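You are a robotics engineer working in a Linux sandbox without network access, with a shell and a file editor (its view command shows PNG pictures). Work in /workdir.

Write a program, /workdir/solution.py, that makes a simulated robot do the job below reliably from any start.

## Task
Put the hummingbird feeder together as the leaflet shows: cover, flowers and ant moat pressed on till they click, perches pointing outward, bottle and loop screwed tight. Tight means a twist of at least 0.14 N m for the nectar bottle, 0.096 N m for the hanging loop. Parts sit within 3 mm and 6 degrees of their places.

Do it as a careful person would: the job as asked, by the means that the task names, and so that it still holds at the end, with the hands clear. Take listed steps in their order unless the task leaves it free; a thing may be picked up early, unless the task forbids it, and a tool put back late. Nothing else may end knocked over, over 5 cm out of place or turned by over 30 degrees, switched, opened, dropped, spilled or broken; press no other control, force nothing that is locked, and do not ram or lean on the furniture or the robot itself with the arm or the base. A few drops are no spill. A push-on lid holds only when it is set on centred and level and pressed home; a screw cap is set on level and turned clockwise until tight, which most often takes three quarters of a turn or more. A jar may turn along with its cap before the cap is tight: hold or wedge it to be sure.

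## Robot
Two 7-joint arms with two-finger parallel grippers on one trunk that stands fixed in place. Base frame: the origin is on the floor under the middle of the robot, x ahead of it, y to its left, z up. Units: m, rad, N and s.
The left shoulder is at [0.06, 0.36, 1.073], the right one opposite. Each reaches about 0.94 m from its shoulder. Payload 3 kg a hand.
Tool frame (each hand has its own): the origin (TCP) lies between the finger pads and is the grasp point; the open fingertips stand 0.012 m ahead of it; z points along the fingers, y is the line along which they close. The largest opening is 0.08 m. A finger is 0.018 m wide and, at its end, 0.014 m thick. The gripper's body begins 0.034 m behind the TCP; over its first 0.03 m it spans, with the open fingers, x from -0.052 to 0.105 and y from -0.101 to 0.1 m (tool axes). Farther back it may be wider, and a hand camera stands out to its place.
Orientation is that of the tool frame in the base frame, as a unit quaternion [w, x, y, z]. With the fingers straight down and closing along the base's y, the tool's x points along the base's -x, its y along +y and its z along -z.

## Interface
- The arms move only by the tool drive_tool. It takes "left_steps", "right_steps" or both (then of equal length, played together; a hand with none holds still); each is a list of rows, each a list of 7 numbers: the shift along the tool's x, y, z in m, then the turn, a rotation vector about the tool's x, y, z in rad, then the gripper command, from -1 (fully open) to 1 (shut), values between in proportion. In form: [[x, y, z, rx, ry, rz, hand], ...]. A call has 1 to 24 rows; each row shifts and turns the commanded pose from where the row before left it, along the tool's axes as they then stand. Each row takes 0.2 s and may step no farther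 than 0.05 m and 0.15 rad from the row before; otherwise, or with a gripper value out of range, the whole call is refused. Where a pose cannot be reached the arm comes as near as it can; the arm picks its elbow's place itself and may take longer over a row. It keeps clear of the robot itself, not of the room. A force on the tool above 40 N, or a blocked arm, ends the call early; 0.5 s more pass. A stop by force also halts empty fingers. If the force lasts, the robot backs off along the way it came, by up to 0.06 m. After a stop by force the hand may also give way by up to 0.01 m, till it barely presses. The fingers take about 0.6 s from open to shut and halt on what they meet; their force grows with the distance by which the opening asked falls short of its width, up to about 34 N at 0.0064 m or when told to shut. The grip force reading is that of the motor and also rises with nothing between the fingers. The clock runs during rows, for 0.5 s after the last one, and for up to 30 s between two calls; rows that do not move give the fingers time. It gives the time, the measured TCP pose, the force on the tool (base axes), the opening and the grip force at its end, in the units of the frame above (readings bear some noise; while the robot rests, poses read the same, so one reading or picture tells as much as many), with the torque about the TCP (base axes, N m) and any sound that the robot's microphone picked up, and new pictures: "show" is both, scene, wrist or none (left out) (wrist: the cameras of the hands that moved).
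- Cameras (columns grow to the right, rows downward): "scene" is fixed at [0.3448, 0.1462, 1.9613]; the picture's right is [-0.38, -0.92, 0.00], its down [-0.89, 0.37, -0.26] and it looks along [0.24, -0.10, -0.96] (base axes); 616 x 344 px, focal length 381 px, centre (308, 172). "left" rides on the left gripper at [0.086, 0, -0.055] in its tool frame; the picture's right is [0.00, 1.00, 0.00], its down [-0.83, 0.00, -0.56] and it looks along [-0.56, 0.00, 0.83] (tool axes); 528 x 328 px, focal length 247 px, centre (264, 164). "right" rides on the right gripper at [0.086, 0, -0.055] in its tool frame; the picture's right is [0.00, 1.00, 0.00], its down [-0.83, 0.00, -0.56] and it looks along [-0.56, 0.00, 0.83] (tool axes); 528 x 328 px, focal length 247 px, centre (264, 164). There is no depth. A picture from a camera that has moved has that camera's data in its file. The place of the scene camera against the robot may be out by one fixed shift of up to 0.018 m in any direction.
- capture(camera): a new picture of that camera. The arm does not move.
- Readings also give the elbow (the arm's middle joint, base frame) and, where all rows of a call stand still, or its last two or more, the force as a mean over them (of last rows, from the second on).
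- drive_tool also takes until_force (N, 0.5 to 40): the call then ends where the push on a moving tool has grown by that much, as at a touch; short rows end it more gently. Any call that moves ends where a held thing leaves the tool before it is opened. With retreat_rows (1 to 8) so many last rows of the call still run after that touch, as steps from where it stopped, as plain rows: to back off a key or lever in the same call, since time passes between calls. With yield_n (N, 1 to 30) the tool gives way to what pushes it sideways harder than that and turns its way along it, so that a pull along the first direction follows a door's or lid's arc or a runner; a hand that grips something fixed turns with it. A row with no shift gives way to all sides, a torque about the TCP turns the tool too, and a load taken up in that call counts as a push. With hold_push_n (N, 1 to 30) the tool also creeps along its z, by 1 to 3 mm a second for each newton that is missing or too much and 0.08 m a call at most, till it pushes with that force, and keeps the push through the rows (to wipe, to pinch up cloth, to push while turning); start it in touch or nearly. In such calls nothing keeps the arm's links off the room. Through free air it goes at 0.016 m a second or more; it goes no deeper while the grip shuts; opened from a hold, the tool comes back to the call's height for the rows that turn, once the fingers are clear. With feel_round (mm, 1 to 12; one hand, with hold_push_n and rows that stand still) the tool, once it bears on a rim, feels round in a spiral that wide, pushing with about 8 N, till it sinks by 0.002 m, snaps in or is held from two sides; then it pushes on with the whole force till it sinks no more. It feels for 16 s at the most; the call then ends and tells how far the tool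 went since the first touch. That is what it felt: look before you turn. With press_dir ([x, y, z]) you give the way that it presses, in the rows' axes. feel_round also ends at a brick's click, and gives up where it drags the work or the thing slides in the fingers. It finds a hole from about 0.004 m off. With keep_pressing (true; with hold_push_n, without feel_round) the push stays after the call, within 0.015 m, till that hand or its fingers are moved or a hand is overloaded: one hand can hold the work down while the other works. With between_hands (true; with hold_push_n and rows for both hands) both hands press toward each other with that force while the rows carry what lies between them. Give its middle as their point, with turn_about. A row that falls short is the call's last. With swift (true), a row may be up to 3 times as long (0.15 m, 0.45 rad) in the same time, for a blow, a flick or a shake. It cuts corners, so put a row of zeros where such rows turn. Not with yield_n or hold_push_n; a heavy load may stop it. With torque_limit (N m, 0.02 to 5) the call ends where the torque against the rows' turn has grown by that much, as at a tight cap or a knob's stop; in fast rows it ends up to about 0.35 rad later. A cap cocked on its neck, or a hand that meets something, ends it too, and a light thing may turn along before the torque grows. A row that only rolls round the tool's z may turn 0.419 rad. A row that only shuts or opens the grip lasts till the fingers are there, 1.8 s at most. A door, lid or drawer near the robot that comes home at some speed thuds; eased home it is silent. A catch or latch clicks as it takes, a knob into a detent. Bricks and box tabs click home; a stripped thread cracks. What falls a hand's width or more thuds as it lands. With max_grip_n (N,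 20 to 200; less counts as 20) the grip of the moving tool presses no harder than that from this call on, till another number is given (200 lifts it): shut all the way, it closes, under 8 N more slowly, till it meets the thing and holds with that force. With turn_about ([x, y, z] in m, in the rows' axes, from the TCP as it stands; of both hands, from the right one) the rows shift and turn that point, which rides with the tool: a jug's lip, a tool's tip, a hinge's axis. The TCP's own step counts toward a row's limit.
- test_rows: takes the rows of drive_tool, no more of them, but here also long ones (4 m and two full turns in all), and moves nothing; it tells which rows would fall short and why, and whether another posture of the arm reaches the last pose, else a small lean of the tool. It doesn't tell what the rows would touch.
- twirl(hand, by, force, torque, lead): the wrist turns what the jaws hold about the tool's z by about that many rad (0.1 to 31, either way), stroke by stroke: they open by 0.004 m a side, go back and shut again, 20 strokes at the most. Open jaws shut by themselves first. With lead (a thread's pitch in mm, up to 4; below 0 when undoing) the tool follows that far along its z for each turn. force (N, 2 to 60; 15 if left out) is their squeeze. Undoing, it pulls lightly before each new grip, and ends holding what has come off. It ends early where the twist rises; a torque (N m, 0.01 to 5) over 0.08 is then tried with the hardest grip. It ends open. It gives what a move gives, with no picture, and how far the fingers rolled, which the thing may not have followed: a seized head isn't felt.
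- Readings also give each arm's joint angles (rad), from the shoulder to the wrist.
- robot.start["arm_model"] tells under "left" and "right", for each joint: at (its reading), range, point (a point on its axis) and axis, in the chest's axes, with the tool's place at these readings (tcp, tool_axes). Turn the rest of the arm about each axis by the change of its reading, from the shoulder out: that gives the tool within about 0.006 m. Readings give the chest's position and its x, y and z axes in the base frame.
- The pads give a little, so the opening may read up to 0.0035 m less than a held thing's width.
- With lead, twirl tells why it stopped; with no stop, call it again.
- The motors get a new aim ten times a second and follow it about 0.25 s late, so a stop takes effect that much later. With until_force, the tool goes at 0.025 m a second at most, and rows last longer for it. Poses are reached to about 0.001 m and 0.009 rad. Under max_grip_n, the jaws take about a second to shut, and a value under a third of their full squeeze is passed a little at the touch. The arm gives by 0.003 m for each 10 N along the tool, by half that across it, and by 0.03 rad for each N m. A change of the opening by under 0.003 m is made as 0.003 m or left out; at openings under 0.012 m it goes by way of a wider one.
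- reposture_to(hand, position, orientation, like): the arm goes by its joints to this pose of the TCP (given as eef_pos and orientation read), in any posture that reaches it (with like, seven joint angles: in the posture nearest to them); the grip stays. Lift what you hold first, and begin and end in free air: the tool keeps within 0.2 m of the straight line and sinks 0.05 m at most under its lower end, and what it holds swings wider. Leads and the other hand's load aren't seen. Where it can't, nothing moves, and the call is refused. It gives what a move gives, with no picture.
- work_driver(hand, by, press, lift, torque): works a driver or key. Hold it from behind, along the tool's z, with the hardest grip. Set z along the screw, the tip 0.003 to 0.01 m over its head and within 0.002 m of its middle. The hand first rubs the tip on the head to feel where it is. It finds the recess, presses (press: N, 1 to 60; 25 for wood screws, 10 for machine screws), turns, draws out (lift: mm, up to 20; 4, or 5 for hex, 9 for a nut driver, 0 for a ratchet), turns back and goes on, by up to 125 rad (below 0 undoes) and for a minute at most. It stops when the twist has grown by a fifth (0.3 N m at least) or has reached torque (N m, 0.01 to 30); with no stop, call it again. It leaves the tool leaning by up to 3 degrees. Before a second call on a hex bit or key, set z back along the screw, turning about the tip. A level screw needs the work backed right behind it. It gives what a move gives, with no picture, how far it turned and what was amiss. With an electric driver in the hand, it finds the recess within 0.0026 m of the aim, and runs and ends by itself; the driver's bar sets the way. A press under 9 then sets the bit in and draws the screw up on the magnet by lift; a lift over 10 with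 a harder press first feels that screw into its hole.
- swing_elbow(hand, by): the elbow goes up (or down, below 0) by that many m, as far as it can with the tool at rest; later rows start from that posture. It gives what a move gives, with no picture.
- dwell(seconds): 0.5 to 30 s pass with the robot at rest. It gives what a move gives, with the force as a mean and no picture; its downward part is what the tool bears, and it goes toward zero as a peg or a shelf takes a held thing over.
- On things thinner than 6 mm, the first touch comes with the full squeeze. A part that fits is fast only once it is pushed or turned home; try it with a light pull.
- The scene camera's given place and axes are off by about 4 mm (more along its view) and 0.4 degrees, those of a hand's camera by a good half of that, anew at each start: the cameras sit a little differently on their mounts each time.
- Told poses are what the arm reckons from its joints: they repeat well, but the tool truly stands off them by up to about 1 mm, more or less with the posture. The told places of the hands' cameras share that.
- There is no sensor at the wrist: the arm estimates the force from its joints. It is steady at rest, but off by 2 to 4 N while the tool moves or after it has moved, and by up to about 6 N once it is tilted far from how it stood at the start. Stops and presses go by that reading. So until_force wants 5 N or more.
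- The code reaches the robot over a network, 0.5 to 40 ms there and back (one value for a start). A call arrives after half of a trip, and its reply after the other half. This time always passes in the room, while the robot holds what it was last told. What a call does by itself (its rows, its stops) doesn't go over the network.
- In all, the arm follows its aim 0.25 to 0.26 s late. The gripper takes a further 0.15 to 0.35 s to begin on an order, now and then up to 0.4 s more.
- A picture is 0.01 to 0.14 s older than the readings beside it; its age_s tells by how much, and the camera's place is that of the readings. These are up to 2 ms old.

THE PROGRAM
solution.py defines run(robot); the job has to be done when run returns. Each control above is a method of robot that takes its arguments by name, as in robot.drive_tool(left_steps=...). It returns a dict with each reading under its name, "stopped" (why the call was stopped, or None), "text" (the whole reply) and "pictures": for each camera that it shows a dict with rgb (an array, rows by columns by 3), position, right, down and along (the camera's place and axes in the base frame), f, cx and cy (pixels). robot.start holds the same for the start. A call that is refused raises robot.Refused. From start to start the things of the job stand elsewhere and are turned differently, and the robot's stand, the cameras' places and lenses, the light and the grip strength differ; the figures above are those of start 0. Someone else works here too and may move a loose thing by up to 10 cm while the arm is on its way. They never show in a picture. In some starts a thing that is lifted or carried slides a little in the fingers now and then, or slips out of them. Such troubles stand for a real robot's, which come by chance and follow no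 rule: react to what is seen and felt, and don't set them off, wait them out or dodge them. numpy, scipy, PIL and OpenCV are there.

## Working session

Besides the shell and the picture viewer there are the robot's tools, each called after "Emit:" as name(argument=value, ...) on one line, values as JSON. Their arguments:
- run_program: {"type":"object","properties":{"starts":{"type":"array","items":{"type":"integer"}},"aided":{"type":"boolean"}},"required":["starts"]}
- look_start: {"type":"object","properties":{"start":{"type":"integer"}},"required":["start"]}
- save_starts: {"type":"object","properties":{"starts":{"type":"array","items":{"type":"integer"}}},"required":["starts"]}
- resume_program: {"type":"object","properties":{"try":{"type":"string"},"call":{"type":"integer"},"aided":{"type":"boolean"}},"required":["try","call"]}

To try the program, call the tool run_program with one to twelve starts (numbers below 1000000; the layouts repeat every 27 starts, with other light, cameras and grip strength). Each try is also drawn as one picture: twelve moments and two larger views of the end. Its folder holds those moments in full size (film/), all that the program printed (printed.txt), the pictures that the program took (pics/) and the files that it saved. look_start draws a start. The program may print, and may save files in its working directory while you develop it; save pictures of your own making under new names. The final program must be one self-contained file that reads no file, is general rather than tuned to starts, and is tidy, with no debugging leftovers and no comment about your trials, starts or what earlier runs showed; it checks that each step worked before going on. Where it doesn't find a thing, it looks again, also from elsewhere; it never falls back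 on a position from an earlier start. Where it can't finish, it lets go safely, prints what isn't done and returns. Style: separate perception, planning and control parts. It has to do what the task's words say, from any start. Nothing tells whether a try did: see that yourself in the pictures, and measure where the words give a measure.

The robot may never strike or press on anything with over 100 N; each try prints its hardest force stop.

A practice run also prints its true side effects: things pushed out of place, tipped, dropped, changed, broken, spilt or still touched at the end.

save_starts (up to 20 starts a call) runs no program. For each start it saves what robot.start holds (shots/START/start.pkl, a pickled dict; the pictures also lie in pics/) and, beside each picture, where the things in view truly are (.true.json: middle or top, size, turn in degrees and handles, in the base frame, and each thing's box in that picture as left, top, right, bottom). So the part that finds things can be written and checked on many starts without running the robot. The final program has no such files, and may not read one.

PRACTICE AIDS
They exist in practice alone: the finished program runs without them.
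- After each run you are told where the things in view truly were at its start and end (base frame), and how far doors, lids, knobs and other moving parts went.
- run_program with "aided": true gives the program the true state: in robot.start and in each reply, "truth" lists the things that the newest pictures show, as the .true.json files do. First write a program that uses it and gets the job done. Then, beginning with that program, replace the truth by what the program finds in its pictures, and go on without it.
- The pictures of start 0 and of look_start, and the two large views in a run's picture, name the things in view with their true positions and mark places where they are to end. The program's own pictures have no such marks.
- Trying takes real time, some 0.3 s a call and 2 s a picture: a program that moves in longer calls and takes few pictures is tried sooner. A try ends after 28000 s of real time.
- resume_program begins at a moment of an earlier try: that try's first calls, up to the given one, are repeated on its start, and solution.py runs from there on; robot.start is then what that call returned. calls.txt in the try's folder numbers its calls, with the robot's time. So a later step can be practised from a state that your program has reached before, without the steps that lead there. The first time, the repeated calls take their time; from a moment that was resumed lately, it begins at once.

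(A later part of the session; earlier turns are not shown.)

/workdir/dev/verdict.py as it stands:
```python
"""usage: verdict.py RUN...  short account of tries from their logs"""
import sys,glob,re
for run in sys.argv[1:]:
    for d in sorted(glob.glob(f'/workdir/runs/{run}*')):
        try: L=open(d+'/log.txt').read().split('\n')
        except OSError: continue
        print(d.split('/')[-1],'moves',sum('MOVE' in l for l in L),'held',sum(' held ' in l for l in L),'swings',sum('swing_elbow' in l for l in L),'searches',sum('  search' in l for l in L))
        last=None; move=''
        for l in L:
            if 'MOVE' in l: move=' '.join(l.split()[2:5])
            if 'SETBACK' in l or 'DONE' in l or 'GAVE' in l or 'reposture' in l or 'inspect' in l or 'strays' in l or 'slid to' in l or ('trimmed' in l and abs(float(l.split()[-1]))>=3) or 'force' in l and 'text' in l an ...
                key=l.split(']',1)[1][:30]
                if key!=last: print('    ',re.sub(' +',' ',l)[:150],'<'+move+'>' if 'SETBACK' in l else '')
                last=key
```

Emit:
run_program(starts=[61,64,68,73,74,75,76,78,79,80,55,71], aided=true)

```text
start 61: the program ran to its end; ended at 1225 s after 709 calls; force stops 0; side effects: none; picture: runs/044_start61/film.png
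truly, at the start (base frame, m): feeder base middle [0.647, -0.28, 0.898], turned -110.0 degrees; feeder perch middle [0.674, 0.043, 0.893], turned 75.0 degrees; feeder perch middle [0.666, 0.202, 0.893], turned -106.0 degrees; feeder perch middle [0.62, 0.309, 0.893], turned 110.0 degrees; feeder perch middle [0.635, 0.386, 0.893], turned 134.0 degrees; feeder cover middle [0.621, -0.08, 0.898], turned -108.0 degrees; feeder flower middle [0.617, 0.104, 0.892], turned -89.0 degrees; feeder flower middle [0.556, 0.103, 0.892], turned -69.0 degrees; feeder flower middle [0.558, 0.242, 0.892], turned 45.0 degrees; feeder flower middle [0.56, 0.308, 0.892], turned 35.0 degrees; nectar bottle middle [0.829, -0.165, 0.913], turned -130.0 degrees; ant moat middle [0.872, -0.393, 0.902], turned 60.0 degrees; hanging loop middle [0.796, -0.264, 0.893], turned -171.0 degrees; feeder leaflet middle [0.82, 0.21, 1.018], turned -90.0 degrees; ribbon drawer middle [0.658, 0.203, 0.754], slid to 0.0 (shut 0.0, open 0.28)
truly, at the end (base frame, m): feeder base middle [0.631, -0.092, 0.898], turned 52.0 degrees; feeder perch middle [0.698, -0.144, 0.899], turned -37.0 degrees; feeder perch middle [0.563, -0.04, 0.899], turned 143.0 degrees; feeder perch middle [0.683, -0.025, 0.899], turned 51.0 degrees; feeder perch middle [0.579, -0.159, 0.899], turned -128.0 degrees; feeder cover middle [0.631, -0.092, 0.92], turned 52.0 degrees; feeder flower middle [0.659, -0.055, 0.923], turned 161.0 degrees; feeder flower middle [0.602, -0.129, 0.923], turned 16.0 degrees; feeder flower middle [0.594, -0.063, 0.923], turned 160.0 degrees; feeder flower middle [0.667, -0.12, 0.923], turned 90.0 degrees; nectar bottle middle [0.631, -0.092, 0.976], turned 108.0 degrees; ant moat middle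 [0.631, -0.092, 1.042], turned -14.0 degrees; hanging loop middle [0.631, -0.092, 1.071], turned 161.0 degrees
truly, parts that move: ribbon drawer slides from 0 (shut) to 280 (open) mm: 0 at the start, 0 to 0 on the way, 0 at the end; gift tag drawer slides from 0 (shut) to 280 (open) mm: 0 at the start, 0 to 0 on the way, 0 at the end; streamer drawer slides from 0 (shut) to 280 (open) mm: 0 at the start, 0 to 0 on the way, 0 at the end; balloon drawer slides from 0 (shut) to 280 (open) mm: 0 at the start, 0 to 0 on the way, 0 at the end
Setback: the fingers missed the perch. Looking again.
[709] DONE setbacks 1 t1664

start 64: the program ran to its end; ended at 1628 s after 909 calls; force stops 1, the hardest at 40 N; side effects: none; picture: runs/044_start64/film.png
truly, at the start (base frame, m): feeder base middle [0.83, -0.271, 0.898], turned 141.0 degrees; feeder perch middle [0.858, -0.088, 0.893], turned -57.0 degrees; feeder perch middle [0.724, 0.197, 0.893], turned -54.0 degrees; feeder perch middle [0.771, -0.112, 0.893], turned -25.0 degrees; feeder perch middle [0.598, 0.129, 0.893], turned -106.0 degrees; feeder cover middle [0.625, -0.045, 0.898], turned 112.0 degrees; feeder flower middle [0.659, 0.175, 0.892], turned 180.0 degrees; feeder flower middle [0.71, 0.259, 0.892], turned -1.0 degrees; feeder flower middle [0.704, 0.317, 0.892], turned 162.0 degrees; feeder flower middle [0.714, 0.369, 0.892], turned -164.0 degrees; nectar bottle middle [0.642, -0.421, 0.913], turned -73.0 degrees; ant moat middle [0.851, -0.446, 0.902], turned 151.0 degrees; hanging loop middle [0.672, -0.213, 0.893], turned 174.0 degrees; feeder leaflet middle [0.868, 0.164, 1.018], turned -90.0 degrees
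truly, at the end (base frame, m): feeder base middle [0.664, -0.007, 0.898], turned 136.0 degrees; feeder perch middle [0.725, -0.065, 0.899], turned -44.0 degrees; feeder perch middle [0.722, 0.054, 0.899], turned 46.0 degrees; feeder perch middle [0.602, 0.051, 0.899], turned 138.0 degrees; feeder perch middle [0.606, -0.068, 0.899], turned -133.0 degrees; feeder cover middle [0.664, -0.007, 0.92], turned 137.0 degrees; feeder flower middle [0.696, 0.027, 0.923], turned -97.0 degrees; feeder flower middle [0.632, -0.041, 0.923], turned -169.0 degrees; feeder flower middle [0.698, -0.039, 0.923], turned -26.0 degrees; feeder flower middle [0.63, 0.025, 0.923], turned 43.0 degrees; nectar bottle middle [0.664, -0.007, 0.976], turned -118.0 degrees
truly, parts that move: ribbon drawer slides from 0 (shut) to 280 (open) mm: 0 at the start, 0 to 0 on the way, 0 at the end; gift tag drawer slides from 0 (shut) to 280 (open) mm: 0 at the start, 0 to 0 on the way, 0 at the end; streamer drawer slides from 0 (shut) to 280 (open) mm: 0 at the start, 0 to 0 on the way, 0 at the end; balloon drawer slides from 0 (shut) to 280 (open) mm: 0 at the start, 0 to 0 on the way, 0 at the end
Setback: the perch is not where it was. Looking again.
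Setback: a part has slipped out of the left hand. Looking again.
Setback: the fingers missed the flower. Looking again.
Setback: a part has slipped out of the left hand. Looking again.
[909] DONE setbacks 4 t2100

start 68: the program ran to its end; ended at 1361 s after 741 calls; force stops 0; side effects: none; picture: runs/044_start68/film.png
truly, at the start (base frame, m): feeder base middle [0.705, -0.183, 0.898], turned 1.0 degrees; feeder perch middle [0.63, 0.398, 0.893], turned 8.0 degrees; feeder perch middle [0.655, 0.155, 0.893], turned -80.0 degrees; feeder perch middle [0.61, 0.219, 0.893], turned 75.0 degrees; feeder perch middle [0.657, 0.292, 0.893], turned -127.0 degrees; feeder cover middle [0.58, 0.013, 0.898], turned 29.0 degrees; feeder flower middle [0.549, 0.159, 0.892], turned -107.0 degrees; feeder flower middle [0.597, 0.278, 0.892], turned -163.0 degrees; feeder flower middle [0.541, 0.278, 0.892], turned 5.0 degrees; feeder flower middle [0.56, 0.366, 0.892], turned 98.0 degrees; nectar bottle middle [0.855, -0.193, 0.913], turned -115.0 degrees; ant moat middle [0.709, -0.329, 0.902], turned -84.0 degrees; hanging loop middle [0.608, -0.372, 0.893], turned -169.0 degrees; feeder leaflet middle [0.82, 0.21, 1.018], turned -90.0 degrees; ribbon drawer middle [0.658, 0.203, 0.754], slid to 0.0 (shut 0.0, open 0.28)
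truly, at the end (base frame, m): feeder base middle [0.626, -0.104, 0.898], turned 140.0 degrees; feeder perch middle [0.563, -0.049, 0.899], turned 139.0 degrees; feeder perch middle [0.572, -0.169, 0.899], turned -130.0 degrees; feeder perch middle [0.681, -0.04, 0.899], turned 50.0 degrees; feeder perch middle [0.691, -0.159, 0.899], turned -43.0 degrees; feeder cover middle [0.626, -0.104, 0.92], turned 139.0 degrees; feeder flower middle [0.596, -0.139, 0.923], turned 85.0 degrees; feeder flower middle [0.657, -0.069, 0.923], turned 86.0 degrees; feeder flower middle [0.662, -0.135, 0.923], turned 86.0 degrees; feeder flower middle [0.591, -0.074, 0.923], turned 156.0 degrees; nectar bottle middle [0.626, -0.104, 0.976], turned 144.0 degrees; ant moat middle [0.626, -0.104, 1.042], turned 169.0 degrees; hanging loop middle [0.626, -0.104, 1.071], turned 162.0 degrees
truly, parts that move: ribbon drawer slides from 0 (shut) to 280 (open) mm: 0 at the start, 0 to 0 on the way, 0 at the end; gift tag drawer slides from 0 (shut) to 280 (open) mm: 0 at the start, 0 to 0 on the way, 0 at the end; streamer drawer slides from 0 (shut) to 280 (open) mm: 0 at the start, 0 to 0 on the way, 0 at the end; balloon drawer slides from 0 (shut) to 280 (open) mm: 0 at the start, 0 to 0 on the way, 0 at the end
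[741] DONE setbacks 0 t1824

start 73: the program ran to its end; ended at 1641 s after 892 calls; force stops 0; side effects: none; picture: runs/044_start73/film.png
truly, at the start (base frame, m): feeder base middle [0.556, -0.359, 0.898], turned -28.0 degrees; feeder perch middle [0.617, -0.047, 0.893], turned 168.0 degrees; feeder perch middle [0.58, 0.056, 0.893], turned 155.0 degrees; feeder perch middle [0.556, 0.161, 0.893], turned 36.0 degrees; feeder perch middle [0.623, 0.19, 0.893], turned -86.0 degrees; feeder cover middle [0.58, -0.154, 0.898], turned 85.0 degrees; feeder flower middle [0.507, -0.022, 0.892], turned -65.0 degrees; feeder flower middle [0.517, 0.088, 0.892], turned -177.0 degrees; feeder flower middle [0.57, 0.268, 0.892], turned -130.0 degrees; feeder flower middle [0.618, 0.11, 0.892], turned -174.0 degrees; nectar bottle middle [0.807, -0.389, 0.913], turned -46.0 degrees; ant moat middle [0.775, -0.565, 0.902], turned 35.0 degrees; hanging loop middle [0.757, -0.283, 0.893], turned 100.0 degrees; feeder leaflet middle [0.77, 0.06, 1.018], turned -90.0 degrees; ribbon drawer middle [0.608, 0.053, 0.754], slid to 0.0 (shut 0.0, open 0.28)
truly, at the end (base frame, m): feeder base middle [0.583, -0.518, 0.898], turned 46.0 degrees; feeder perch middle [0.525, -0.578, 0.899], turned -135.0 degrees; feeder perch middle [0.522, -0.459, 0.899], turned 137.0 degrees; feeder perch middle [0.644, -0.577, 0.899], turned -47.0 degrees; feeder perch middle [0.642, -0.458, 0.899], turned 45.0 degrees; feeder cover middle [0.583, -0.518, 0.92], turned 47.0 degrees; feeder flower middle [0.552, -0.552, 0.923], turned -20.0 degrees; feeder flower middle [0.615, -0.484, 0.923], turned 47.0 degrees; feeder flower middle [0.549, -0.486, 0.923],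 turned -29.0 degrees; feeder flower middle [0.617, -0.55, 0.923], turned -169.0 degrees; nectar bottle middle [0.583, -0.518, 0.976], turned 4.0 degrees; ant moat middle [0.583, -0.518, 1.042], turned -165.0 degrees; hanging loop middle [0.583, -0.518, 1.071], turned -65.0 degrees; gift tag drawer middle [0.608, -0.393, 0.754], slid to 0.0 (shut 0.0, open 0.28)
truly, parts that move: ribbon drawer slides from 0 (shut) to 280 (open) mm: 0 at the start, 0 to 0 on the way, 0 at the end; gift tag drawer slides from 0 (shut) to 280 (open) mm: 0 at the start, 0 to 0 on the way, 0 at the end; streamer drawer slides from 0 (shut) to 280 (open) mm: 0 at the start, 0 to 0 on the way, 0 at the end; balloon drawer slides from 0 (shut) to 280 (open) mm: 0 at the start, 0 to 0 on the way, 0 at the end; candle drawer slides from 0 (shut) to 280 (open) mm: 0 at the start, 0 to 0 on the way, 0 at the end
Setback: a part has slipped out of the right hand. Looking again.
Setback: the fingers missed the perch. Looking again.
Setback: a part has slipped out of the right hand. Looking again.
Setback: there is no clear way for the arm. Looking again.
[892] DONE setbacks 4 t2122

start 74: the program ran to its end; ended at 1376 s after 752 calls; force stops 0; side effects: none; picture: runs/044_start74/film.png
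truly, at the start (base frame, m): feeder base middle [0.843, -0.372, 0.898], turned 95.0 degrees; feeder perch middle [0.613, -0.017, 0.893], turned -137.0 degrees; feeder perch middle [0.708, -0.274, 0.893], turned -148.0 degrees; feeder perch middle [0.711, 0.124, 0.893], turned 163.0 degrees; feeder perch middle [0.602, 0.184, 0.893], turned -163.0 degrees; feeder cover middle [0.629, -0.153, 0.898], turned -163.0 degrees; feeder flower middle [0.687, 0.187, 0.892], turned 80.0 degrees; feeder flower middle [0.68, -0.026, 0.892], turned -101.0 degrees; feeder flower middle [0.601, 0.111, 0.892], turned 17.0 degrees; feeder flower middle [0.739, 0.211, 0.892], turned -162.0 degrees; nectar bottle middle [0.672, -0.47, 0.913], turned 28.0 degrees; ant moat middle [0.81, -0.536, 0.902], turned -8.0 degrees; hanging loop middle [0.704, -0.379, 0.893], turned 99.0 degrees; feeder leaflet middle [0.87, 0.06, 1.018], turned -90.0 degrees; ribbon drawer middle [0.708, 0.053, 0.754], slid to 0.0 (shut 0.0, open 0.28)
truly, at the end (base frame, m): feeder base middle [0.654, -0.022, 0.898], turned 47.0 degrees; feeder perch middle [0.596, -0.083, 0.899], turned -132.0 degrees; feeder perch middle [0.714, -0.08, 0.899], turned -47.0 degrees; feeder perch middle [0.592, 0.036, 0.899], turned 138.0 degrees; feeder perch middle [0.712, 0.039, 0.899], turned 46.0 degrees; feeder cover middle [0.654, -0.022, 0.92], turned 137.0 degrees; feeder flower middle [0.619, 0.01, 0.923], turned 166.0 degrees; feeder flower middle [0.622, -0.056, 0.923], turned 118.0 degrees; feeder flower middle [0.685, 0.013, 0.923], turned 48.0 degrees; feeder flower middle [0.688, -0.053, 0.923], turned -169.0 degrees; nectar bottle middle [0.654, -0.022, 0.976], turned -119.0 degrees; ant moat middle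 [0.654, -0.022, 1.042], turned 36.0 degrees; hanging loop middle [0.654, -0.022, 1.071], turned 163.0 degrees
truly, parts that move: ribbon drawer slides from 0 (shut) to 280 (open) mm: 0 at the start, 0 to 0 on the way, 0 at the end; gift tag drawer slides from 0 (shut) to 280 (open) mm: 0 at the start, 0 to 0 on the way, 0 at the end; balloon drawer slides from 0 (shut) to 280 (open) mm: 0 at the start, 0 to 0 on the way, 0 at the end; streamer drawer slides from 0 (shut) to 280 (open) mm: 0 at the start, 0 to 0 on the way, 0 at the end
Setback: a part has slipped out of the right hand. Looking again.
Setback: a part has slipped out of the right hand. Looking again.
[752] DONE setbacks 2 t1872

start 75: the program ran to its end; ended at 1213 s after 681 calls; force stops 0; side effects: none; picture: runs/044_start75/film.png
truly, at the start (base frame, m): feeder base middle [0.652, -0.281, 0.898], turned 74.0 degrees; feeder perch middle [0.683, 0.114, 0.893], turned -114.0 degrees; feeder perch middle [0.64, 0.185, 0.893], turned 165.0 degrees; feeder perch middle [0.624, 0.252, 0.893], turned 178.0 degrees; feeder perch middle [0.594, 0.35, 0.893], turned 91.0 degrees; feeder cover middle [0.597, -0.003, 0.898], turned -79.0 degrees; feeder flower middle [0.579, 0.12, 0.892], turned 4.0 degrees; feeder flower middle [0.583, 0.18, 0.892], turned -71.0 degrees; feeder flower middle [0.681, 0.299, 0.892], turned 49.0 degrees; feeder flower middle [0.549, 0.29, 0.892], turned 27.0 degrees; nectar bottle middle [0.856, -0.44, 0.913], turned 137.0 degrees; ant moat middle [0.73, -0.472, 0.902], turned 119.0 degrees; hanging loop middle [0.791, -0.323, 0.893], turned -132.0 degrees; feeder leaflet middle [0.82, 0.16, 1.018], turned -90.0 degrees; gift tag drawer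 middle [0.658, -0.293, 0.754], slid to 0.0 (shut 0.0, open 0.28)
truly, at the end (base frame, m): feeder base middle [0.601, -0.099, 0.898], turned 133.0 degrees; feeder perch middle [0.539, -0.157, 0.899], turned -136.0 degrees; feeder perch middle [0.662, -0.042, 0.899], turned 42.0 degrees; feeder perch middle [0.544, -0.037, 0.899], turned 132.0 degrees; feeder perch middle [0.659, -0.161, 0.899], turned -47.0 degrees; feeder cover middle [0.601, -0.099, 0.92], turned -46.0 degrees; feeder flower middle [0.633, -0.133, 0.923], turned 134.0 degrees; feeder flower middle [0.569, -0.066, 0.923], turned 65.0 degrees; feeder flower middle [0.567, -0.131, 0.923], turned -83.0 degrees; feeder flower middle [0.634, -0.067, 0.923], turned -7.0 degrees; nectar bottle middle [0.601, -0.099, 0.976], turned -109.0 degrees; ant moat middle [0.601, -0.099, 1.042], turned 164.0 degrees; hanging loop middle [0.601, -0.099, 1.071], turned 178.0 degrees
truly, parts that move: gift tag drawer slides from 0 (shut) to 280 (open) mm: 0 at the start, 0 to 0 on the way, 0 at the end; streamer drawer slides from 0 (shut) to 280 (open) mm: 0 at the start, 0 to 0 on the way, 0 at the end; ribbon drawer slides from 0 (shut) to 280 (open) mm: 0 at the start, 0 to 0 on the way, 0 at the end; balloon drawer slides from 0 (shut) to 280 (open) mm: 0 at the start, 0 to 0 on the way, 0 at the end
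Setback: the fingers missed the perch. Looking again.
[681] DONE setbacks 1 t1673

start 76: the program ran to its end; ended at 1432 s after 814 calls; force stops 0; side effects: none; picture: runs/044_start76/film.png
truly, at the start (base frame, m): feeder base middle [0.593, -0.169, 0.898], turned 113.0 degrees; feeder perch middle [0.777, -0.063, 0.893], turned 5.0 degrees; feeder perch middle [0.662, 0.196, 0.893], turned -73.0 degrees; feeder perch middle [0.626, 0.347, 0.893], turned 173.0 degrees; feeder perch middle [0.543, 0.381, 0.893], turned 2.0 degrees; feeder cover middle [0.621, 0.073, 0.898], turned -69.0 degrees; feeder flower middle [0.589, 0.234, 0.892], turned -80.0 degrees; feeder flower middle [0.634, 0.456, 0.892], turned -89.0 degrees; feeder flower middle [0.546, 0.465, 0.892], turned 152.0 degrees; feeder flower middle [0.64, 0.278, 0.892], turned -127.0 degrees; nectar bottle middle [0.835, -0.197, 0.913], turned -141.0 degrees; ant moat middle [0.707, -0.352, 0.902], turned -106.0 degrees; hanging loop middle [0.615, -0.34, 0.893], turned -168.0 degrees; feeder leaflet middle [0.819, 0.24, 1.018], turned -91.0 degrees; ribbon drawer middle [0.658, 0.253, 0.754], slid to 0.0 (shut 0.0, open 0.28)
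truly, at the end (base frame, m): feeder base middle [0.628, -0.068, 0.898], turned 141.0 degrees; feeder perch middle [0.694, -0.121, 0.899], turned -38.0 degrees; feeder perch middle [0.575, -0.133, 0.899], turned -128.0 degrees; feeder perch middle [0.681, -0.002, 0.899], turned 52.0 degrees; feeder perch middle [0.562, -0.015, 0.899], turned 143.0 degrees; feeder cover middle [0.628, -0.068, 0.92], turned -38.0 degrees; feeder flower middle [0.591, -0.039, 0.923], turned -2.0 degrees; feeder flower middle [0.657, -0.031, 0.923], turned -75.0 degrees; feeder flower middle [0.599, -0.105, 0.923], turned -147.0 degrees; feeder flower middle [0.665, -0.097, 0.923], turned -147.0 degrees; nectar bottle middle [0.628, -0.068, 0.976], turned -101.0 degrees; ant moat middle [0.628, -0.068, 1.042], turned -49.0 degrees; hanging loop middle [0.628, -0.068, 1.071], turned -169.0 degrees
truly, parts that move: ribbon drawer slides from 0 (shut) to 280 (open) mm: 0 at the start, 0 to 0 on the way, 0 at the end; gift tag drawer slides from 0 (shut) to 280 (open) mm: 0 at the start, 0 to 0 on the way, 0 at the end; balloon drawer slides from 0 (shut) to 280 (open) mm: 0 at the start, 0 to 0 on the way, 0 at the end; streamer drawer slides from 0 (shut) to 280 (open) mm: 0 at the start, 0 to 0 on the way, 0 at the end
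Setback: a part has slipped out of the left hand. Looking again.
Setback: a part has slipped out of the right hand. Looking again.
Setback: the right arm falls short of its goal. Looking again.
[814] DONE setbacks 3 t1906

start 78: the program ran to its end; ended at 3016 s after 1352 calls; force stops 0; side effects: feeder hanger on the floor; picture: runs/044_start78/film.png
truly, at the start (base frame, m): feeder base middle [0.581, -0.203, 0.898], turned 78.0 degrees; feeder perch middle [0.669, 0.098, 0.893], turned 74.0 degrees; feeder perch middle [0.721, -0.094, 0.893], turned -111.0 degrees; feeder perch middle [0.626, 0.164, 0.893], turned 141.0 degrees; feeder perch middle [0.576, 0.255, 0.893], turned -75.0 degrees; feeder cover middle [0.596, -0.013, 0.898], turned -2.0 degrees; feeder flower middle [0.59, 0.084, 0.892], turned 2.0 degrees; feeder flower middle [0.689, 0.324, 0.892], turned -11.0 degrees; feeder flower middle [0.554, 0.137, 0.892], turned 163.0 degrees; feeder flower middle [0.611, 0.341, 0.892], turned 128.0 degrees; nectar bottle middle [0.731, -0.4, 0.913], turned 160.0 degrees; ant moat middle [0.73, -0.262, 0.902], turned -50.0 degrees; hanging loop middle [0.563, -0.387, 0.893], turned -3.0 degrees; feeder leaflet middle [0.82, 0.16, 1.018], turned -90.0 degrees
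truly, at the end (base frame, m): feeder base middle [0.627, -0.096, 0.898], turned 171.0 degrees; feeder perch middle [0.614, -0.179, 0.899], turned -99.0 degrees; feeder perch middle [0.596, -0.304, 0.893], turned 139.0 degrees; feeder perch middle [0.64, -0.012, 0.899], turned 81.0 degrees; feeder perch middle [0.711, -0.109, 0.899], turned -9.0 degrees; feeder cover middle [0.627, -0.096, 0.92], turned 171.0 degrees; feeder flower middle [0.62, -0.142, 0.923], turned -99.0 degrees; feeder flower middle [0.582, -0.089, 0.923], turned -152.0 degrees; feeder flower middle [0.673, -0.103, 0.923], turned -101.0 degrees; feeder flower middle [0.635, -0.05, 0.923], turned 45.0 degrees; nectar bottle middle [0.627, -0.096, 0.976], turned -83.0 degrees; ant moat middle [0.627, -0.096, 1.042], turned 92.0 degrees; hanging loop middle [0.457, -0.772, 0.008], turned 91.0 degrees
truly, parts that move: gift tag drawer slides from 0 (shut) to 280 (open) mm: 0 at the start, 0 to 0 on the way, -0 at the end; streamer drawer slides from 0 (shut) to 280 (open) mm: 0 at the start, 0 to 0 on the way, 0 at the end; ribbon drawer slides from 0 (shut) to 280 (open) mm: 0 at the start, 0 to 0 on the way, 0 at the end; balloon drawer slides from 0 (shut) to 280 (open) mm: 0 at the start, 0 to 0 on the way, 0 at the end
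Setback: the flower is not where it was. Looking again.
Setback: a part has slipped out of the right hand. Looking again.
Setback: no arm can get the loop to its place. Looking again.
Setback: the loop is not where it was. Looking again.
Setback: no arm can get the loop to its place. Looking again.
Setback: no arm can get the loop to its place. Looking again.
Setback: no arm can get the loop to its place. Looking again.
Setback: no arm can get the loop to its place. Looking again.
Setback: no arm can get the loop to its place. Looking again.
Setback: no arm can get the loop to its place. Looking again.
Setback: no arm can get the loop to its place. Looking again.
Setback: no arm can get the loop to its place. Looking again.
Setback: no arm can get the loop to its place. Looking again.
[1348] GAVE UP no arm can get the loop to its place

start 79: the program ran to its end; ended at 1232 s after 674 calls; force stops 0; side effects: none; picture: runs/044_start79/film.png
truly, at the start (base frame, m): feeder base middle [0.835, -0.104, 0.898], turned -87.0 degrees; feeder perch middle [0.74, 0.238, 0.893], turned -177.0 degrees; feeder perch middle [0.658, 0.224, 0.893], turned 75.0 degrees; feeder perch middle [0.629, 0.31, 0.893], turned 101.0 degrees; feeder perch middle [0.712, 0.402, 0.893], turned -97.0 degrees; feeder cover middle [0.636, 0.061, 0.898], turned -36.0 degrees; feeder flower middle [0.61, -0.104, 0.892], turned -75.0 degrees; feeder flower middle [0.596, 0.211, 0.892], turned -158.0 degrees; feeder flower middle [0.645, 0.369, 0.892], turned -167.0 degrees; feeder flower middle [0.642, 0.433, 0.892], turned -26.0 degrees; nectar bottle middle [0.817, -0.282, 0.913], turned -24.0 degrees; ant moat middle [0.655, -0.175, 0.902], turned 105.0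 degrees; hanging loop middle [0.654, -0.304, 0.893], turned 144.0 degrees; feeder leaflet middle [0.87, 0.26, 1.018], turned -90.0 degrees; gift tag drawer middle [0.708, -0.193, 0.754], slid to 0.0 (shut 0.0, open 0.28)
truly, at the end (base frame, m): feeder base middle [0.655, 0.028, 0.898], turned -36.0 degrees; feeder perch middle [0.724, -0.022, 0.899], turned -36.0 degrees; feeder perch middle [0.588, 0.078, 0.899], turned 142.0 degrees; feeder perch middle [0.705, 0.097, 0.899], turned 54.0 degrees; feeder perch middle [0.605, -0.04, 0.899], turned -127.0 degrees; feeder cover middle [0.655, 0.028, 0.92], turned 54.0 degrees; feeder flower middle [0.693, 0.001, 0.923], turned 77.0 degrees; feeder flower middle [0.618, 0.055, 0.923], turned -3.0 degrees; feeder flower middle [0.628, -0.01, 0.923], turned 141.0 degrees; feeder flower middle [0.682, 0.066, 0.923], turned 4.0 degrees; nectar bottle middle [0.655, 0.028, 0.976], turned -112.0 degrees
truly, parts that move: gift tag drawer slides from 0 (shut) to 280 (open) mm: 0 at the start, 0 to 0 on the way, 0 at the end; ribbon drawer slides from 0 (shut) to 280 (open) mm: 0 at the start, 0 to 0 on the way, 0 at the end; streamer drawer slides from 0 (shut) to 280 (open) mm: 0 at the start, 0 to 0 on the way, 0 at the end; balloon drawer slides from 0 (shut) to 280 (open) mm: 0 at the start, 0 to 0 on the way, 0 at the end
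[674] DONE setbacks 0 t1710

start 80: the program ran to its end; ended at 1316 s after 716 calls; force stops 0; side effects: none; picture: runs/044_start80/film.png
truly, at the start (base frame, m): feeder base middle [0.728, -0.193, 0.898], turned -89.0 degrees; feeder perch middle [0.868, -0.112, 0.893], turned -100.0 degrees; feeder perch middle [0.626, 0.163, 0.893], turned -160.0 degrees; feeder perch middle [0.736, 0.206, 0.893], turned -168.0 degrees; feeder perch middle [0.663, 0.24, 0.893], turned -110.0 degrees; feeder cover middle [0.667, 0.054, 0.898], turned -96.0 degrees; feeder flower middle [0.697, -0.071, 0.892], turned -72.0 degrees; feeder flower middle [0.609, -0.05, 0.892], turned -153.0 degrees; feeder flower middle [0.6, 0.343, 0.892], turned 135.0 degrees; feeder flower middle [0.591, 0.277, 0.892], turned 167.0 degrees; nectar bottle middle [0.878, -0.349, 0.913], turned -32.0 degrees; ant moat middle [0.691, -0.44, 0.902], turned 4.0 degrees; hanging loop middle [0.751, -0.372, 0.893], turned 102.0 degrees; feeder leaflet middle [0.871, 0.164, 1.018], turned -90.0 degrees; ribbon drawer middle [0.708, 0.153, 0.754], slid to 0.0 (shut 0.0, open 0.28); gift tag drawer middle [0.708, -0.293, 0.754], slid to 0.0 (shut 0.0, open 0.28)
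truly, at the end (base frame, m): feeder base middle [0.667, 0.081, 0.898], turned 141.0 degrees; feeder perch middle [0.732, 0.028, 0.899], turned -40.0 degrees; feeder perch middle [0.614, 0.015, 0.899], turned -129.0 degrees; feeder perch middle [0.72, 0.147, 0.899], turned 52.0 degrees; feeder perch middle [0.601, 0.134, 0.899], turned 140.0 degrees; feeder cover middle [0.667, 0.081, 0.92], turned 140.0 degrees; feeder flower middle [0.637, 0.045, 0.923], turned -42.0 degrees; feeder flower middle [0.631, 0.11, 0.923], turned 175.0 degrees; feeder flower middle [0.696, 0.116, 0.923], turned 103.0 degrees; feeder flower middle [0.702, 0.051, 0.923], turned 104.0 degrees; nectar bottle middle [0.667, 0.081, 0.976], turned -99.0 degrees; ant moat middle [0.667, 0.081, 1.042], turned 60.0 degrees; hanging loop middle [0.667, 0.081, 1.071], turned 162.0 degrees
truly, parts that move: ribbon drawer slides from 0 (shut) to 280 (open) mm: 0 at the start, 0 to 0 on the way, 0 at the end; gift tag drawer slides from 0 (shut) to 280 (open) mm: 0 at the start, 0 to 0 on the way, 0 at the end; streamer drawer slides from 0 (shut) to 280 (open) mm: 0 at the start, 0 to 0 on the way, 0 at the end; balloon drawer slides from 0 (shut) to 280 (open) mm: 0 at the start, 0 to 0 on the way, 0 at the end
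[716] DONE setbacks 0 t1798

start 55: the program ran to its end; ended at 1494 s after 817 calls; force stops 2, the hardest at 42 N; side effects: none; picture: runs/044_start55/film.png
truly, at the start (base frame, m): feeder base middle [0.696, -0.23, 0.898], turned -90.0 degrees; feeder perch middle [0.571, -0.241, 0.893], turned -18.0 degrees; feeder perch middle [0.65, 0.343, 0.893], turned 131.0 degrees; feeder perch middle [0.568, 0.109, 0.893], turned -112.0 degrees; feeder perch middle [0.628, 0.168, 0.893], turned 3.0 degrees; feeder cover middle [0.567, -0.02, 0.898], turned 53.0 degrees; feeder flower middle [0.693, 0.286, 0.892], turned -80.0 degrees; feeder flower middle [0.569, 0.166, 0.892], turned -71.0 degrees; feeder flower middle [0.529, 0.257, 0.892], turned 42.0 degrees; feeder flower middle [0.625, 0.239, 0.892], turned -175.0 degrees; nectar bottle middle [0.838, -0.381, 0.913], turned -109.0 degrees; ant moat middle [0.838, -0.238, 0.902], turned -53.0 degrees; hanging loop middle [0.684, -0.387, 0.893], turned -174.0 degrees; feeder leaflet middle [0.82, 0.16, 1.018], turned -90.0 degrees; ribbon drawer middle [0.658, 0.153, 0.754], slid to 0.0 (shut 0.0, open 0.28)
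truly, at the end (base frame, m): feeder base middle [0.604, -0.056, 0.898], turned -45.0 degrees; feeder perch middle [0.545, -0.116, 0.899], turned -133.0 degrees; feeder perch middle [0.664, -0.115, 0.899], turned -46.0 degrees; feeder perch middle [0.544, 0.003, 0.899], turned 135.0 degrees; feeder perch middle [0.663, 0.004, 0.899], turned 44.0 degrees; feeder cover middle [0.604, -0.056, 0.92], turned 137.0 degrees; feeder flower middle [0.572, -0.09, 0.923], turned 138.0 degrees; feeder flower middle [0.638, -0.088, 0.923], turned 66.0 degrees; feeder flower middle [0.635, -0.022, 0.923], turned -5.0 degrees; feeder flower middle [0.57, -0.024, 0.923], turned -79.0 degrees; nectar bottle middle [0.604, -0.056, 0.976], turned -127.0 degrees; ant moat middle [0.604, -0.056, 1.042], turned -6.0 degrees; hanging loop middle [0.604, -0.056, 1.071], turned -180.0 degrees
truly, parts that move: ribbon drawer slides from 0 (shut) to 280 (open) mm: 0 at the start, 0 to 0 on the way, 0 at the end; gift tag drawer slides from 0 (shut) to 280 (open) mm: 0 at the start, 0 to 0 on the way, 0 at the end; streamer drawer slides from 0 (shut) to 280 (open) mm: 0 at the start, 0 to 0 on the way, 0 at the end; balloon drawer slides from 0 (shut) to 280 (open) mm: 0 at the start, 0 to 0 on the way, 0 at the end
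Setback: the flower does not go on. Looking again.
Setback: the bottle is not where it was. Looking again.
[817] DONE setbacks 2 t2003

start 71: the program ran to its end; ended at 1624 s after 876 calls; force stops 0; side effects: none; picture: runs/044_start71/film.png
truly, at the start (base frame, m): feeder base middle [0.735, -0.367, 0.898], turned -106.0 degrees; feeder perch middle [0.665, -0.206, 0.893], turned -94.0 degrees; feeder perch middle [0.712, 0.138, 0.893], turned -57.0 degrees; feeder perch middle [0.655, 0.259, 0.893], turned -6.0 degrees; feeder perch middle [0.65, 0.318, 0.893], turned -4.0 degrees; feeder cover middle [0.717, -0.072, 0.898], turned -65.0 degrees; feeder flower middle [0.649, 0.08, 0.892], turned -101.0 degrees; feeder flower middle [0.692, 0.202, 0.892], turned -62.0 degrees; feeder flower middle [0.759, 0.246, 0.892], turned 49.0 degrees; feeder flower middle [0.785, 0.052, 0.892], turned -43.0 degrees; nectar bottle middle [0.783, -0.552, 0.913], turned -100.0 degrees; ant moat middle [0.658, -0.53, 0.902], turned 111.0 degrees; hanging loop middle [0.939, -0.185, 0.893], turned 16.0 degrees; gift tag drawer middle [0.758, -0.343, 0.754], slid to 0.0 (shut 0.0, open 0.28)
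truly, at the end (base frame, m): feeder base middle [0.746, -0.391, 0.898], turned -128.0 degrees; feeder perch middle [0.695, -0.458, 0.899], turned -127.0 degrees; feeder perch middle [0.68, -0.339, 0.899], turned 142.0 degrees; feeder perch middle [0.798, -0.324, 0.899], turned 54.0 degrees; feeder perch middle [0.814, -0.443, 0.899], turned -36.0 degrees; feeder cover middle [0.746, -0.391, 0.92], turned -127.0 degrees; feeder flower middle [0.719, -0.428, 0.923], turned 124.0 degrees; feeder flower middle [0.709, -0.363, 0.923], turned -18.0 degrees; feeder flower middle [0.784, -0.419, 0.923], turned -167.0 degrees; feeder flower middle [0.774, -0.354, 0.923], turned -18.0 degrees; nectar bottle middle [0.746, -0.391, 0.976], turned -142.0 degrees; ant moat middle [0.746, -0.391, 1.042], turned 131.0 degrees; hanging loop middle [0.746, -0.391, 1.071], turned -20.0 degrees
truly, parts that move: gift tag drawer slides from 0 (shut) to 280 (open) mm: 0 at the start, 0 to 0 on the way, 0 at the end; streamer drawer slides from 0 (shut) to 280 (open) mm: 0 at the start, 0 to 0 on the way, 0 at the end; ribbon drawer slides from 0 (shut) to 280 (open) mm: 0 at the start, 0 to 0 on the way, 0 at the end; balloon drawer slides from 0 (shut) to 280 (open) mm: 0 at the start, 0 to 0 on the way, 0 at the end
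Setback: not in sight: base, perch, cover, bottle, moat, loop. Looking again.
Setback: not in sight: base, perch, cover, bottle, moat, loop. Looking again.
Setback: not in sight: base, perch, cover, bottle, moat, loop. Looking again.
[876] DONE setbacks 3 t2080
```

```bash
cd /workdir/dev && python verdict.py 044 | cut -c1-190
```

```text
044_start55 moves 24 held 20 swings 4 searches 6
     [246] text ['stopped in row 2 (left hand): the force on the tool passed its limit at 40 N (the readings are from after the stop); the commanded pose i 
     [258] text ['stopped in row 9 (left hand): the force on the tool passed its limit at 42 N (the readings are from after the stop); the commanded pose i 
     [271] SETBACK the flower does not go on <left flower seat>
     [305] inspect flower 4 askew False fitted False [0.629 0.245 0.891] lean 0 err [ 0.5 0.2 -2.8] yaw -0.9 tilt 0/0 0.34/270 0.41/270 0.41/267 
     [405] SETBACK the bottle is not where it was <right bottle lay>
     [434] inspect bottle 4 askew False fitted False [ 0.708 -0.264 0.91 ] lean 0 err [-1. 0.3 -3.3] yaw 90.0 tilt 90/90 0.21/1338 0.14/1300 0.37/1294 
     [817] DONE setbacks 2 t2003 
044_start61 moves 24 held 13 swings 6 searches 1
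     [99] SETBACK the fingers missed the perch <left perch seat>
     [131] inspect perch 4 askew False fitted False [0.679 0.339 0.894] lean 0 err [ 0.4 -0.6 3.3] yaw 0.4 tilt 0/0 0.64/492 0.53/483 0.26/431 
     [709] DONE setbacks 1 t1664 
044_start64 moves 29 held 16 swings 11 searches 2
     [60] slid to [ 0.7919 -0.1343 0.9177] [0.5, 4.9, 8.7] 
     [73] inspect perch 5 askew False fitted False [ 0.844 -0.145 0.892] lean 0 err [ 0.8 -1.1 1.3] yaw -0.0 tilt 0/0 0.97/521 0.97/521 0.18/500 
     [114] SETBACK the perch is not where it was <right perch lay>
     [143] inspect perch 4 askew False fitted False [ 0.769 -0.141 0.892] lean 0 err [ 0.1 -0.7 1.3] yaw 0.3 tilt 0/0 0.66/515 0.32/442 0.66/515 
     [300] SETBACK a part has slipped out of the left hand <left flower seat>
     [332] inspect flower 4 askew True fitted False [0.671 0.126 0.897] lean 74 err [-0.8 0.1 0.4] yaw -7.3 tilt 74/73 0.91/275 0.30/274 0.92/275 
     [367] text ['stopped in row 5 (left hand): the force on the tool passed its limit at 40 N (the readings are from after the stop); the commanded pose i 
     [367] SETBACK the fingers missed the flower <left flower lay>
     [398] inspect flower 4 askew False fitted False [0.639 0.196 0.895] lean 0 err [ 0. -0.3 1.2] yaw -0.2 tilt 0/0 0.34/287 0.45/279 0.38/275 
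     [472] SETBACK a part has slipped out of the left hand <left flower seat>
     [503] inspect flower 4 askew False fitted False [0.642 0.206 0.895] lean 0 err [-0.5 -0.1 1.2] yaw -0.3 tilt 0/0 0.38/281 0.38/278 0.38/277 
     [909] DONE setbacks 4 t2100 
044_start68 moves 24 held 14 swings 3 searches 2
     [741] DONE setbacks 0 t1824 
044_start71 moves 25 held 12 swings 14 searches 1
     [35] SETBACK not in sight: base, perch, cover, bottle, moat, loop <>
     [186] inspect loop 3 askew False fitted False [ 0.937 -0.181 0.893] lean 0 err [-0.7 -0.6 -1.1] yaw -1.7 tilt 106/102 0.38/239 0.71/296 0.50/291 
     [195] slid to [ 0.8827 -0.251 0.9028] [6.5, -0.7, 8.0] 
     [207] inspect loop 4 askew False fitted False [ 0.88 -0.194 0.893] lean 0 err [-0.6 0.7 -1.1] yaw -2.4 tilt 106/102 0.22/568 0.27/609 0.71/615 
     [876] DONE setbacks 3 t2080 
044_start73 moves 35 held 19 swings 6 searches 5
     [43] SETBACK a part has slipped out of the right hand <right base seat>
     [72] inspect base 4 askew False fitted False [ 0.56 -0.357 0.897] lean 0 err [ 0.6 -0.7 0.9] yaw 0.6 tilt 0/0 0.51/1350 0.16/1183 0.53/1363 
     [122] SETBACK the fingers missed the perch <right perch seat>
     [153] inspect perch 4 askew False fitted False [ 0.561 -0.038 0.892] lean 0 err [ 0.3 -0.7 1.3] yaw -0.1 tilt 0/0 0.15/524 0.67/522 0.23/512 
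     [185] SETBACK a part has slipped out of the right hand <right perch seat>
     [216] inspect perch 4 askew False fitted False [ 0.625 -0.218 0.892] lean 0 err [-0.2 -0. 1.3] yaw 0.7 tilt 0/0 0.81/512 0.24/433 0.23/422 
     [630] SETBACK there is no clear way for the arm <right loop seat>
     [660] inspect loop 4 askew False fitted False [ 0.743 -0.276 0.895] lean 0 err [-0.4 0.3 0.9] yaw 3.2 tilt 106/102 0.75/681 0.21/675 0.73/671 
     [892] DONE setbacks 4 t2122 
044_start74 moves 25 held 15 swings 8 searches 2
     [226] SETBACK a part has slipped out of the right hand <right perch lay>
     [256] inspect perch 4 askew False fitted False [ 0.707 -0.264 0.892] lean 0 err [ 0.8 -0.3 1.3] yaw -0.0 tilt 0/0 0.59/495 0.50/460 0.37/441 
     [752] DONE setbacks 2 t1872 
044_start75 moves 22 held 14 swings 3 searches 2
     [141] SETBACK the fingers missed the perch <left perch seat>
     [171] inspect perch 4 askew False fitted False [0.634 0.269 0.888] lean 0 err [-1. 0.8 -2.7] yaw 0.3 tilt 0/0 0.99/506 0.68/496 0.99/506 
     [681] DONE setbacks 1 t1673 
044_start76 moves 28 held 16 swings 4 searches 2
     [311] SETBACK a part has slipped out of the left hand <left flower seat>
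     [341] inspect flower 4 askew True fitted False [0.636 0.16 0.9 ] lean 74 err [-0.3 -0.5 3.4] yaw 13.8 tilt 74/73 0.37/286 0.28/282 0.84/290 
     [369] inspect flower 4 askew False fitted False [ 0.704 -0.241 0.897] lean 0 err [0.7 0. 3.2] yaw 0.1 tilt 0/0 0.39/290 0.42/289 0.30/282 
     [564] SETBACK a part has slipped out of the right hand <right loop seat>
     [594] inspect loop 4 askew False fitted False [ 0.623 -0.263 0.897] lean 0 err [ 0.7 -0.4 2.9] yaw 2.5 tilt 106/102 0.93/697 0.93/697 0.93/697 
     [640] SETBACK the right arm falls short of its goal <right loop seat>
     [814] DONE setbacks 3 t1906 
044_start78 moves 43 held 12 swings 27 searches 0
     [256] SETBACK the flower is not where it was <right flower seat>
     [286] inspect flower 4 askew False fitted False [0.645 0.14 0.895] lean 0 err [0.9 0.1 1.2] yaw 0.3 tilt 0/0 0.40/281 0.38/283 0.36/287 
     [500] SETBACK a part has slipped out of the right hand <right loop seat>
     [540] strays loo[ 0.589 -0.134 0.905] 
     [549] inspect loop 4 askew True fitted False [ 0.594 -0.132 0.903] lean 66 err [141.8 641.6 895.9] yaw -2.2 tilt 83/106 0.40/119 0.42/158 0.33/131 
     [559] slid to [ 0.6313 -0.1794 0.9221] [0.7, -1.1, 1.6] 
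     [569] inspect loop 4 askew True fitted False [ 0.6 -0.133 0.903] lean 84 err [146. 639.3 898.9] yaw 111.1 tilt 36/106 0.43/223 0.39/274 0.39/223 
     [578] slid to [ 0.6474 -0.1778 0.9355] [0.3, -0.9, -0.2] 
     [588] inspect loop 4 askew True fitted False [ 0.602 -0.133 0.904] lean 41 err [149.7 640.4 895.5] yaw 25.4 tilt 92/106 0.31/220 0.38/186 0.37/185 
     [598] slid to [ 0.6448 -0.1814 0.9249] [-0.3, -1.1, 0.5] 
     [608] inspect loop 4 askew True fitted False [ 0.601 -0.132 0.9 ] lean 75 err [145.6 638.5 896. ] yaw 110.3 tilt 32/106 0.41/186 0.50/203 0.35/285 
     [616] slid to [ 0.6482 -0.1819 0.9318] [-0.1, 0.6, -0.4] 
     [627] inspect loop 4 askew True fitted False [ 0.597 -0.132 0.9 ] lean 72 err [137.4 635.9 893.6] yaw -107.9 tilt 69/106 0.39/270 0.29/254 0.47/204 
     [637] slid to [ 0.633 -0.1819 0.9285] [0.1, 2.0, 0.1] 
     [648] inspect loop 4 askew True fitted False [ 0.61 -0.129 0.896] lean 42 err [157.5 644.7 887.5] yaw 11.9 tilt 93/106 0.51/312 0.40/275 0.36/181 
     [648] SETBACK no arm can get the loop to its place <right loop lay>
     [689] strays loo[ 0.587 -0.138 0.902] 
     [698] inspect loop 4 askew True fitted False [ 0.6 -0.128 0.902] lean 82 err [144.3 643.2 898.6] yaw 114.1 tilt 24/106 0.55/180 0.39/151 0.40/205 
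     [708] slid to [ 0.6498 -0.1776 0.9361] [0.7, -0.5, 1.1] 
     [719] inspect loop 4 askew True fitted False [ 0.603 -0.13 0.9 ] lean 67 err [150.1 643.3 893.3] yaw 27.3 tilt 69/106 0.50/304 0.39/212 0.42/219 
     [742] slid to [ 0.6569 -0.1697 0.9312] [-1.3, 3.2, 8.3] 
     [753] inspect loop 4 askew True fitted False [ 0.627 -0.182 0.909] lean 58 err [168.6 586.9 897.2] yaw -134.7 tilt 141/106 0.29/463 0.24/467 0.30/460 
     [757] SETBACK the loop is not where it was <right loop lay>
     [800] strays loo[ 0.632 -0.164 0.899] 
     [809] inspect loop 4 askew True fitted False [ 0.622 -0.162 0.902] lean 59 err [170. 610.5 895. ] yaw -10.7 tilt 81/106 0.34/125 0.33/199 0.39/147 
     [821] slid to [ 0.6941 -0.1998 0.9311] [1.0, 0.0, -0.7] 
     [830] inspect loop 4 askew True fitted False [ 0.637 -0.161 0.901] lean 46 err [184.2 612.7 891.2] yaw 11.1 tilt 110/106 0.36/169 0.31/182 0.45/134 
     [842] slid to [ 0.684 -0.2172 0.9263] [0.4, 0.2, 0.8] 
     [853] inspect loop 4 askew True fitted False [ 0.622 -0.171 0.896] lean 68 err [163.2 596.8 889.3] yaw -97.1 tilt 79/106 0.32/215 0.37/271 0.37/249 
     [862] slid to [ 0.6708 -0.2058 0.9207] [0.9, 1.2, -2.5] 
     [873] inspect loop 4 askew True fitted False [ 0.629 -0.163 0.896] lean 55 err [167.4 610.5 888.4] yaw 149.5 tilt 81/106 0.48/201 0.27/190 0.38/263 
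     [873] SETBACK no arm can get the loop to its place <right loop lay>
     [913] strays loo[ 0.554 -0.076 0.906] 
     [922] inspect loop 4 askew True fitted False [ 0.55 -0.084 0.899] lean 56 err [ 88.4 688.5 889.5] yaw -171.9 tilt 112/106 0.41/94 0.41/125 0.49/109 
     [950] SETBACK no arm can get the loop to its place <right loop lay>
     [991] strays loo[ 0.596 -0.307 0.896] 
     [999] inspect loop 4 askew True fitted False [ 0.599 -0.305 0.896] lean 56 err [138.6 470.5 888.6] yaw 112.7 tilt 79/106 0.33/562 0.30/579 0.33/684 
     [999] SETBACK no arm can get the loop to its place <right loop lay>
     [1042] strays loo[ 0.596 -0.307 0.897] 
     [1050] inspect loop 4 askew True fitted False [ 0.599 -0.305 0.897] lean 54 err [138.6 471. 889.8] yaw 145.5 tilt 77/106 0.37/543 0.33/571 0.35/566 
     [1050] SETBACK no arm can get the loop to its place <right loop lay>
     [1091] strays loo[ 0.596 -0.307 0.896] 
     [1099] inspect loop 4 askew True fitted False [ 0.599 -0.305 0.896] lean 56 err [139. 470.3 888.9] yaw 144.7 tilt 77/106 0.34/577 0.36/556 0.29/558 
     [1099] SETBACK no arm can get the loop to its place <right loop lay>
     [1140] strays loo[ 0.596 -0.307 0.897] 
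     [1148] inspect loop 4 askew True fitted False [ 0.599 -0.305 0.896] lean 55 err [138.8 470.5 889.2] yaw 145.3 tilt 77/106 0.37/542 0.32/584 0.31/512 
     [1148] SETBACK no arm can get the loop to its place <right loop lay>
     [1189] strays loo[ 0.596 -0.308 0.896] 
     [1197] inspect loop 4 askew True fitted False [ 0.599 -0.304 0.897] lean 55 err [138.4 471. 889.8] yaw 146.7 tilt 77/106 0.35/536 0.30/513 0.37/555 
     [1197] SETBACK no arm can get the loop to its place <right loop lay>
     [1240] strays loo[ 0.596 -0.307 0.896] 
     [1249] inspect loop 4 askew True fitted False [ 0.599 -0.305 0.896] lean 56 err [138.6 470.7 888.8] yaw 113.2 tilt 79/106 0.39/544 0.30/522 0.26/600 
     [1249] SETBACK no arm can get the loop to its place <right loop lay>
     [1291] strays loo[ 0.596 -0.307 0.897] 
     [1299] inspect loop 4 askew True fitted False [ 0.599 -0.305 0.896] lean 55 err [138.8 470.9 889.4] yaw 145.1 tilt 77/106 0.35/562 0.35/540 0.29/521 
     [1299] SETBACK no arm can get the loop to its place <right loop lay>
     [1340] strays loo[ 0.596 -0.307 0.896] 
     [1348] inspect loop 4 askew True fitted False [ 0.598 -0.305 0.896] lean 57 err [138.5 470.4 888.9] yaw 144.4 tilt 79/106 0.35/546 0.30/566 0.27/538 
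     [1348] SETBACK no arm can get the loop to its place <right loop lay>
     [1348] GAVE UP no arm can get the loop to its place 
044_start79 moves 22 held 14 swings 2 searches 2
     [674] DONE setbacks 0 t1710 
044_start80 moves 21 held 15 swings 3 searches 3
     [716] DONE setbacks 0 t1798 
```

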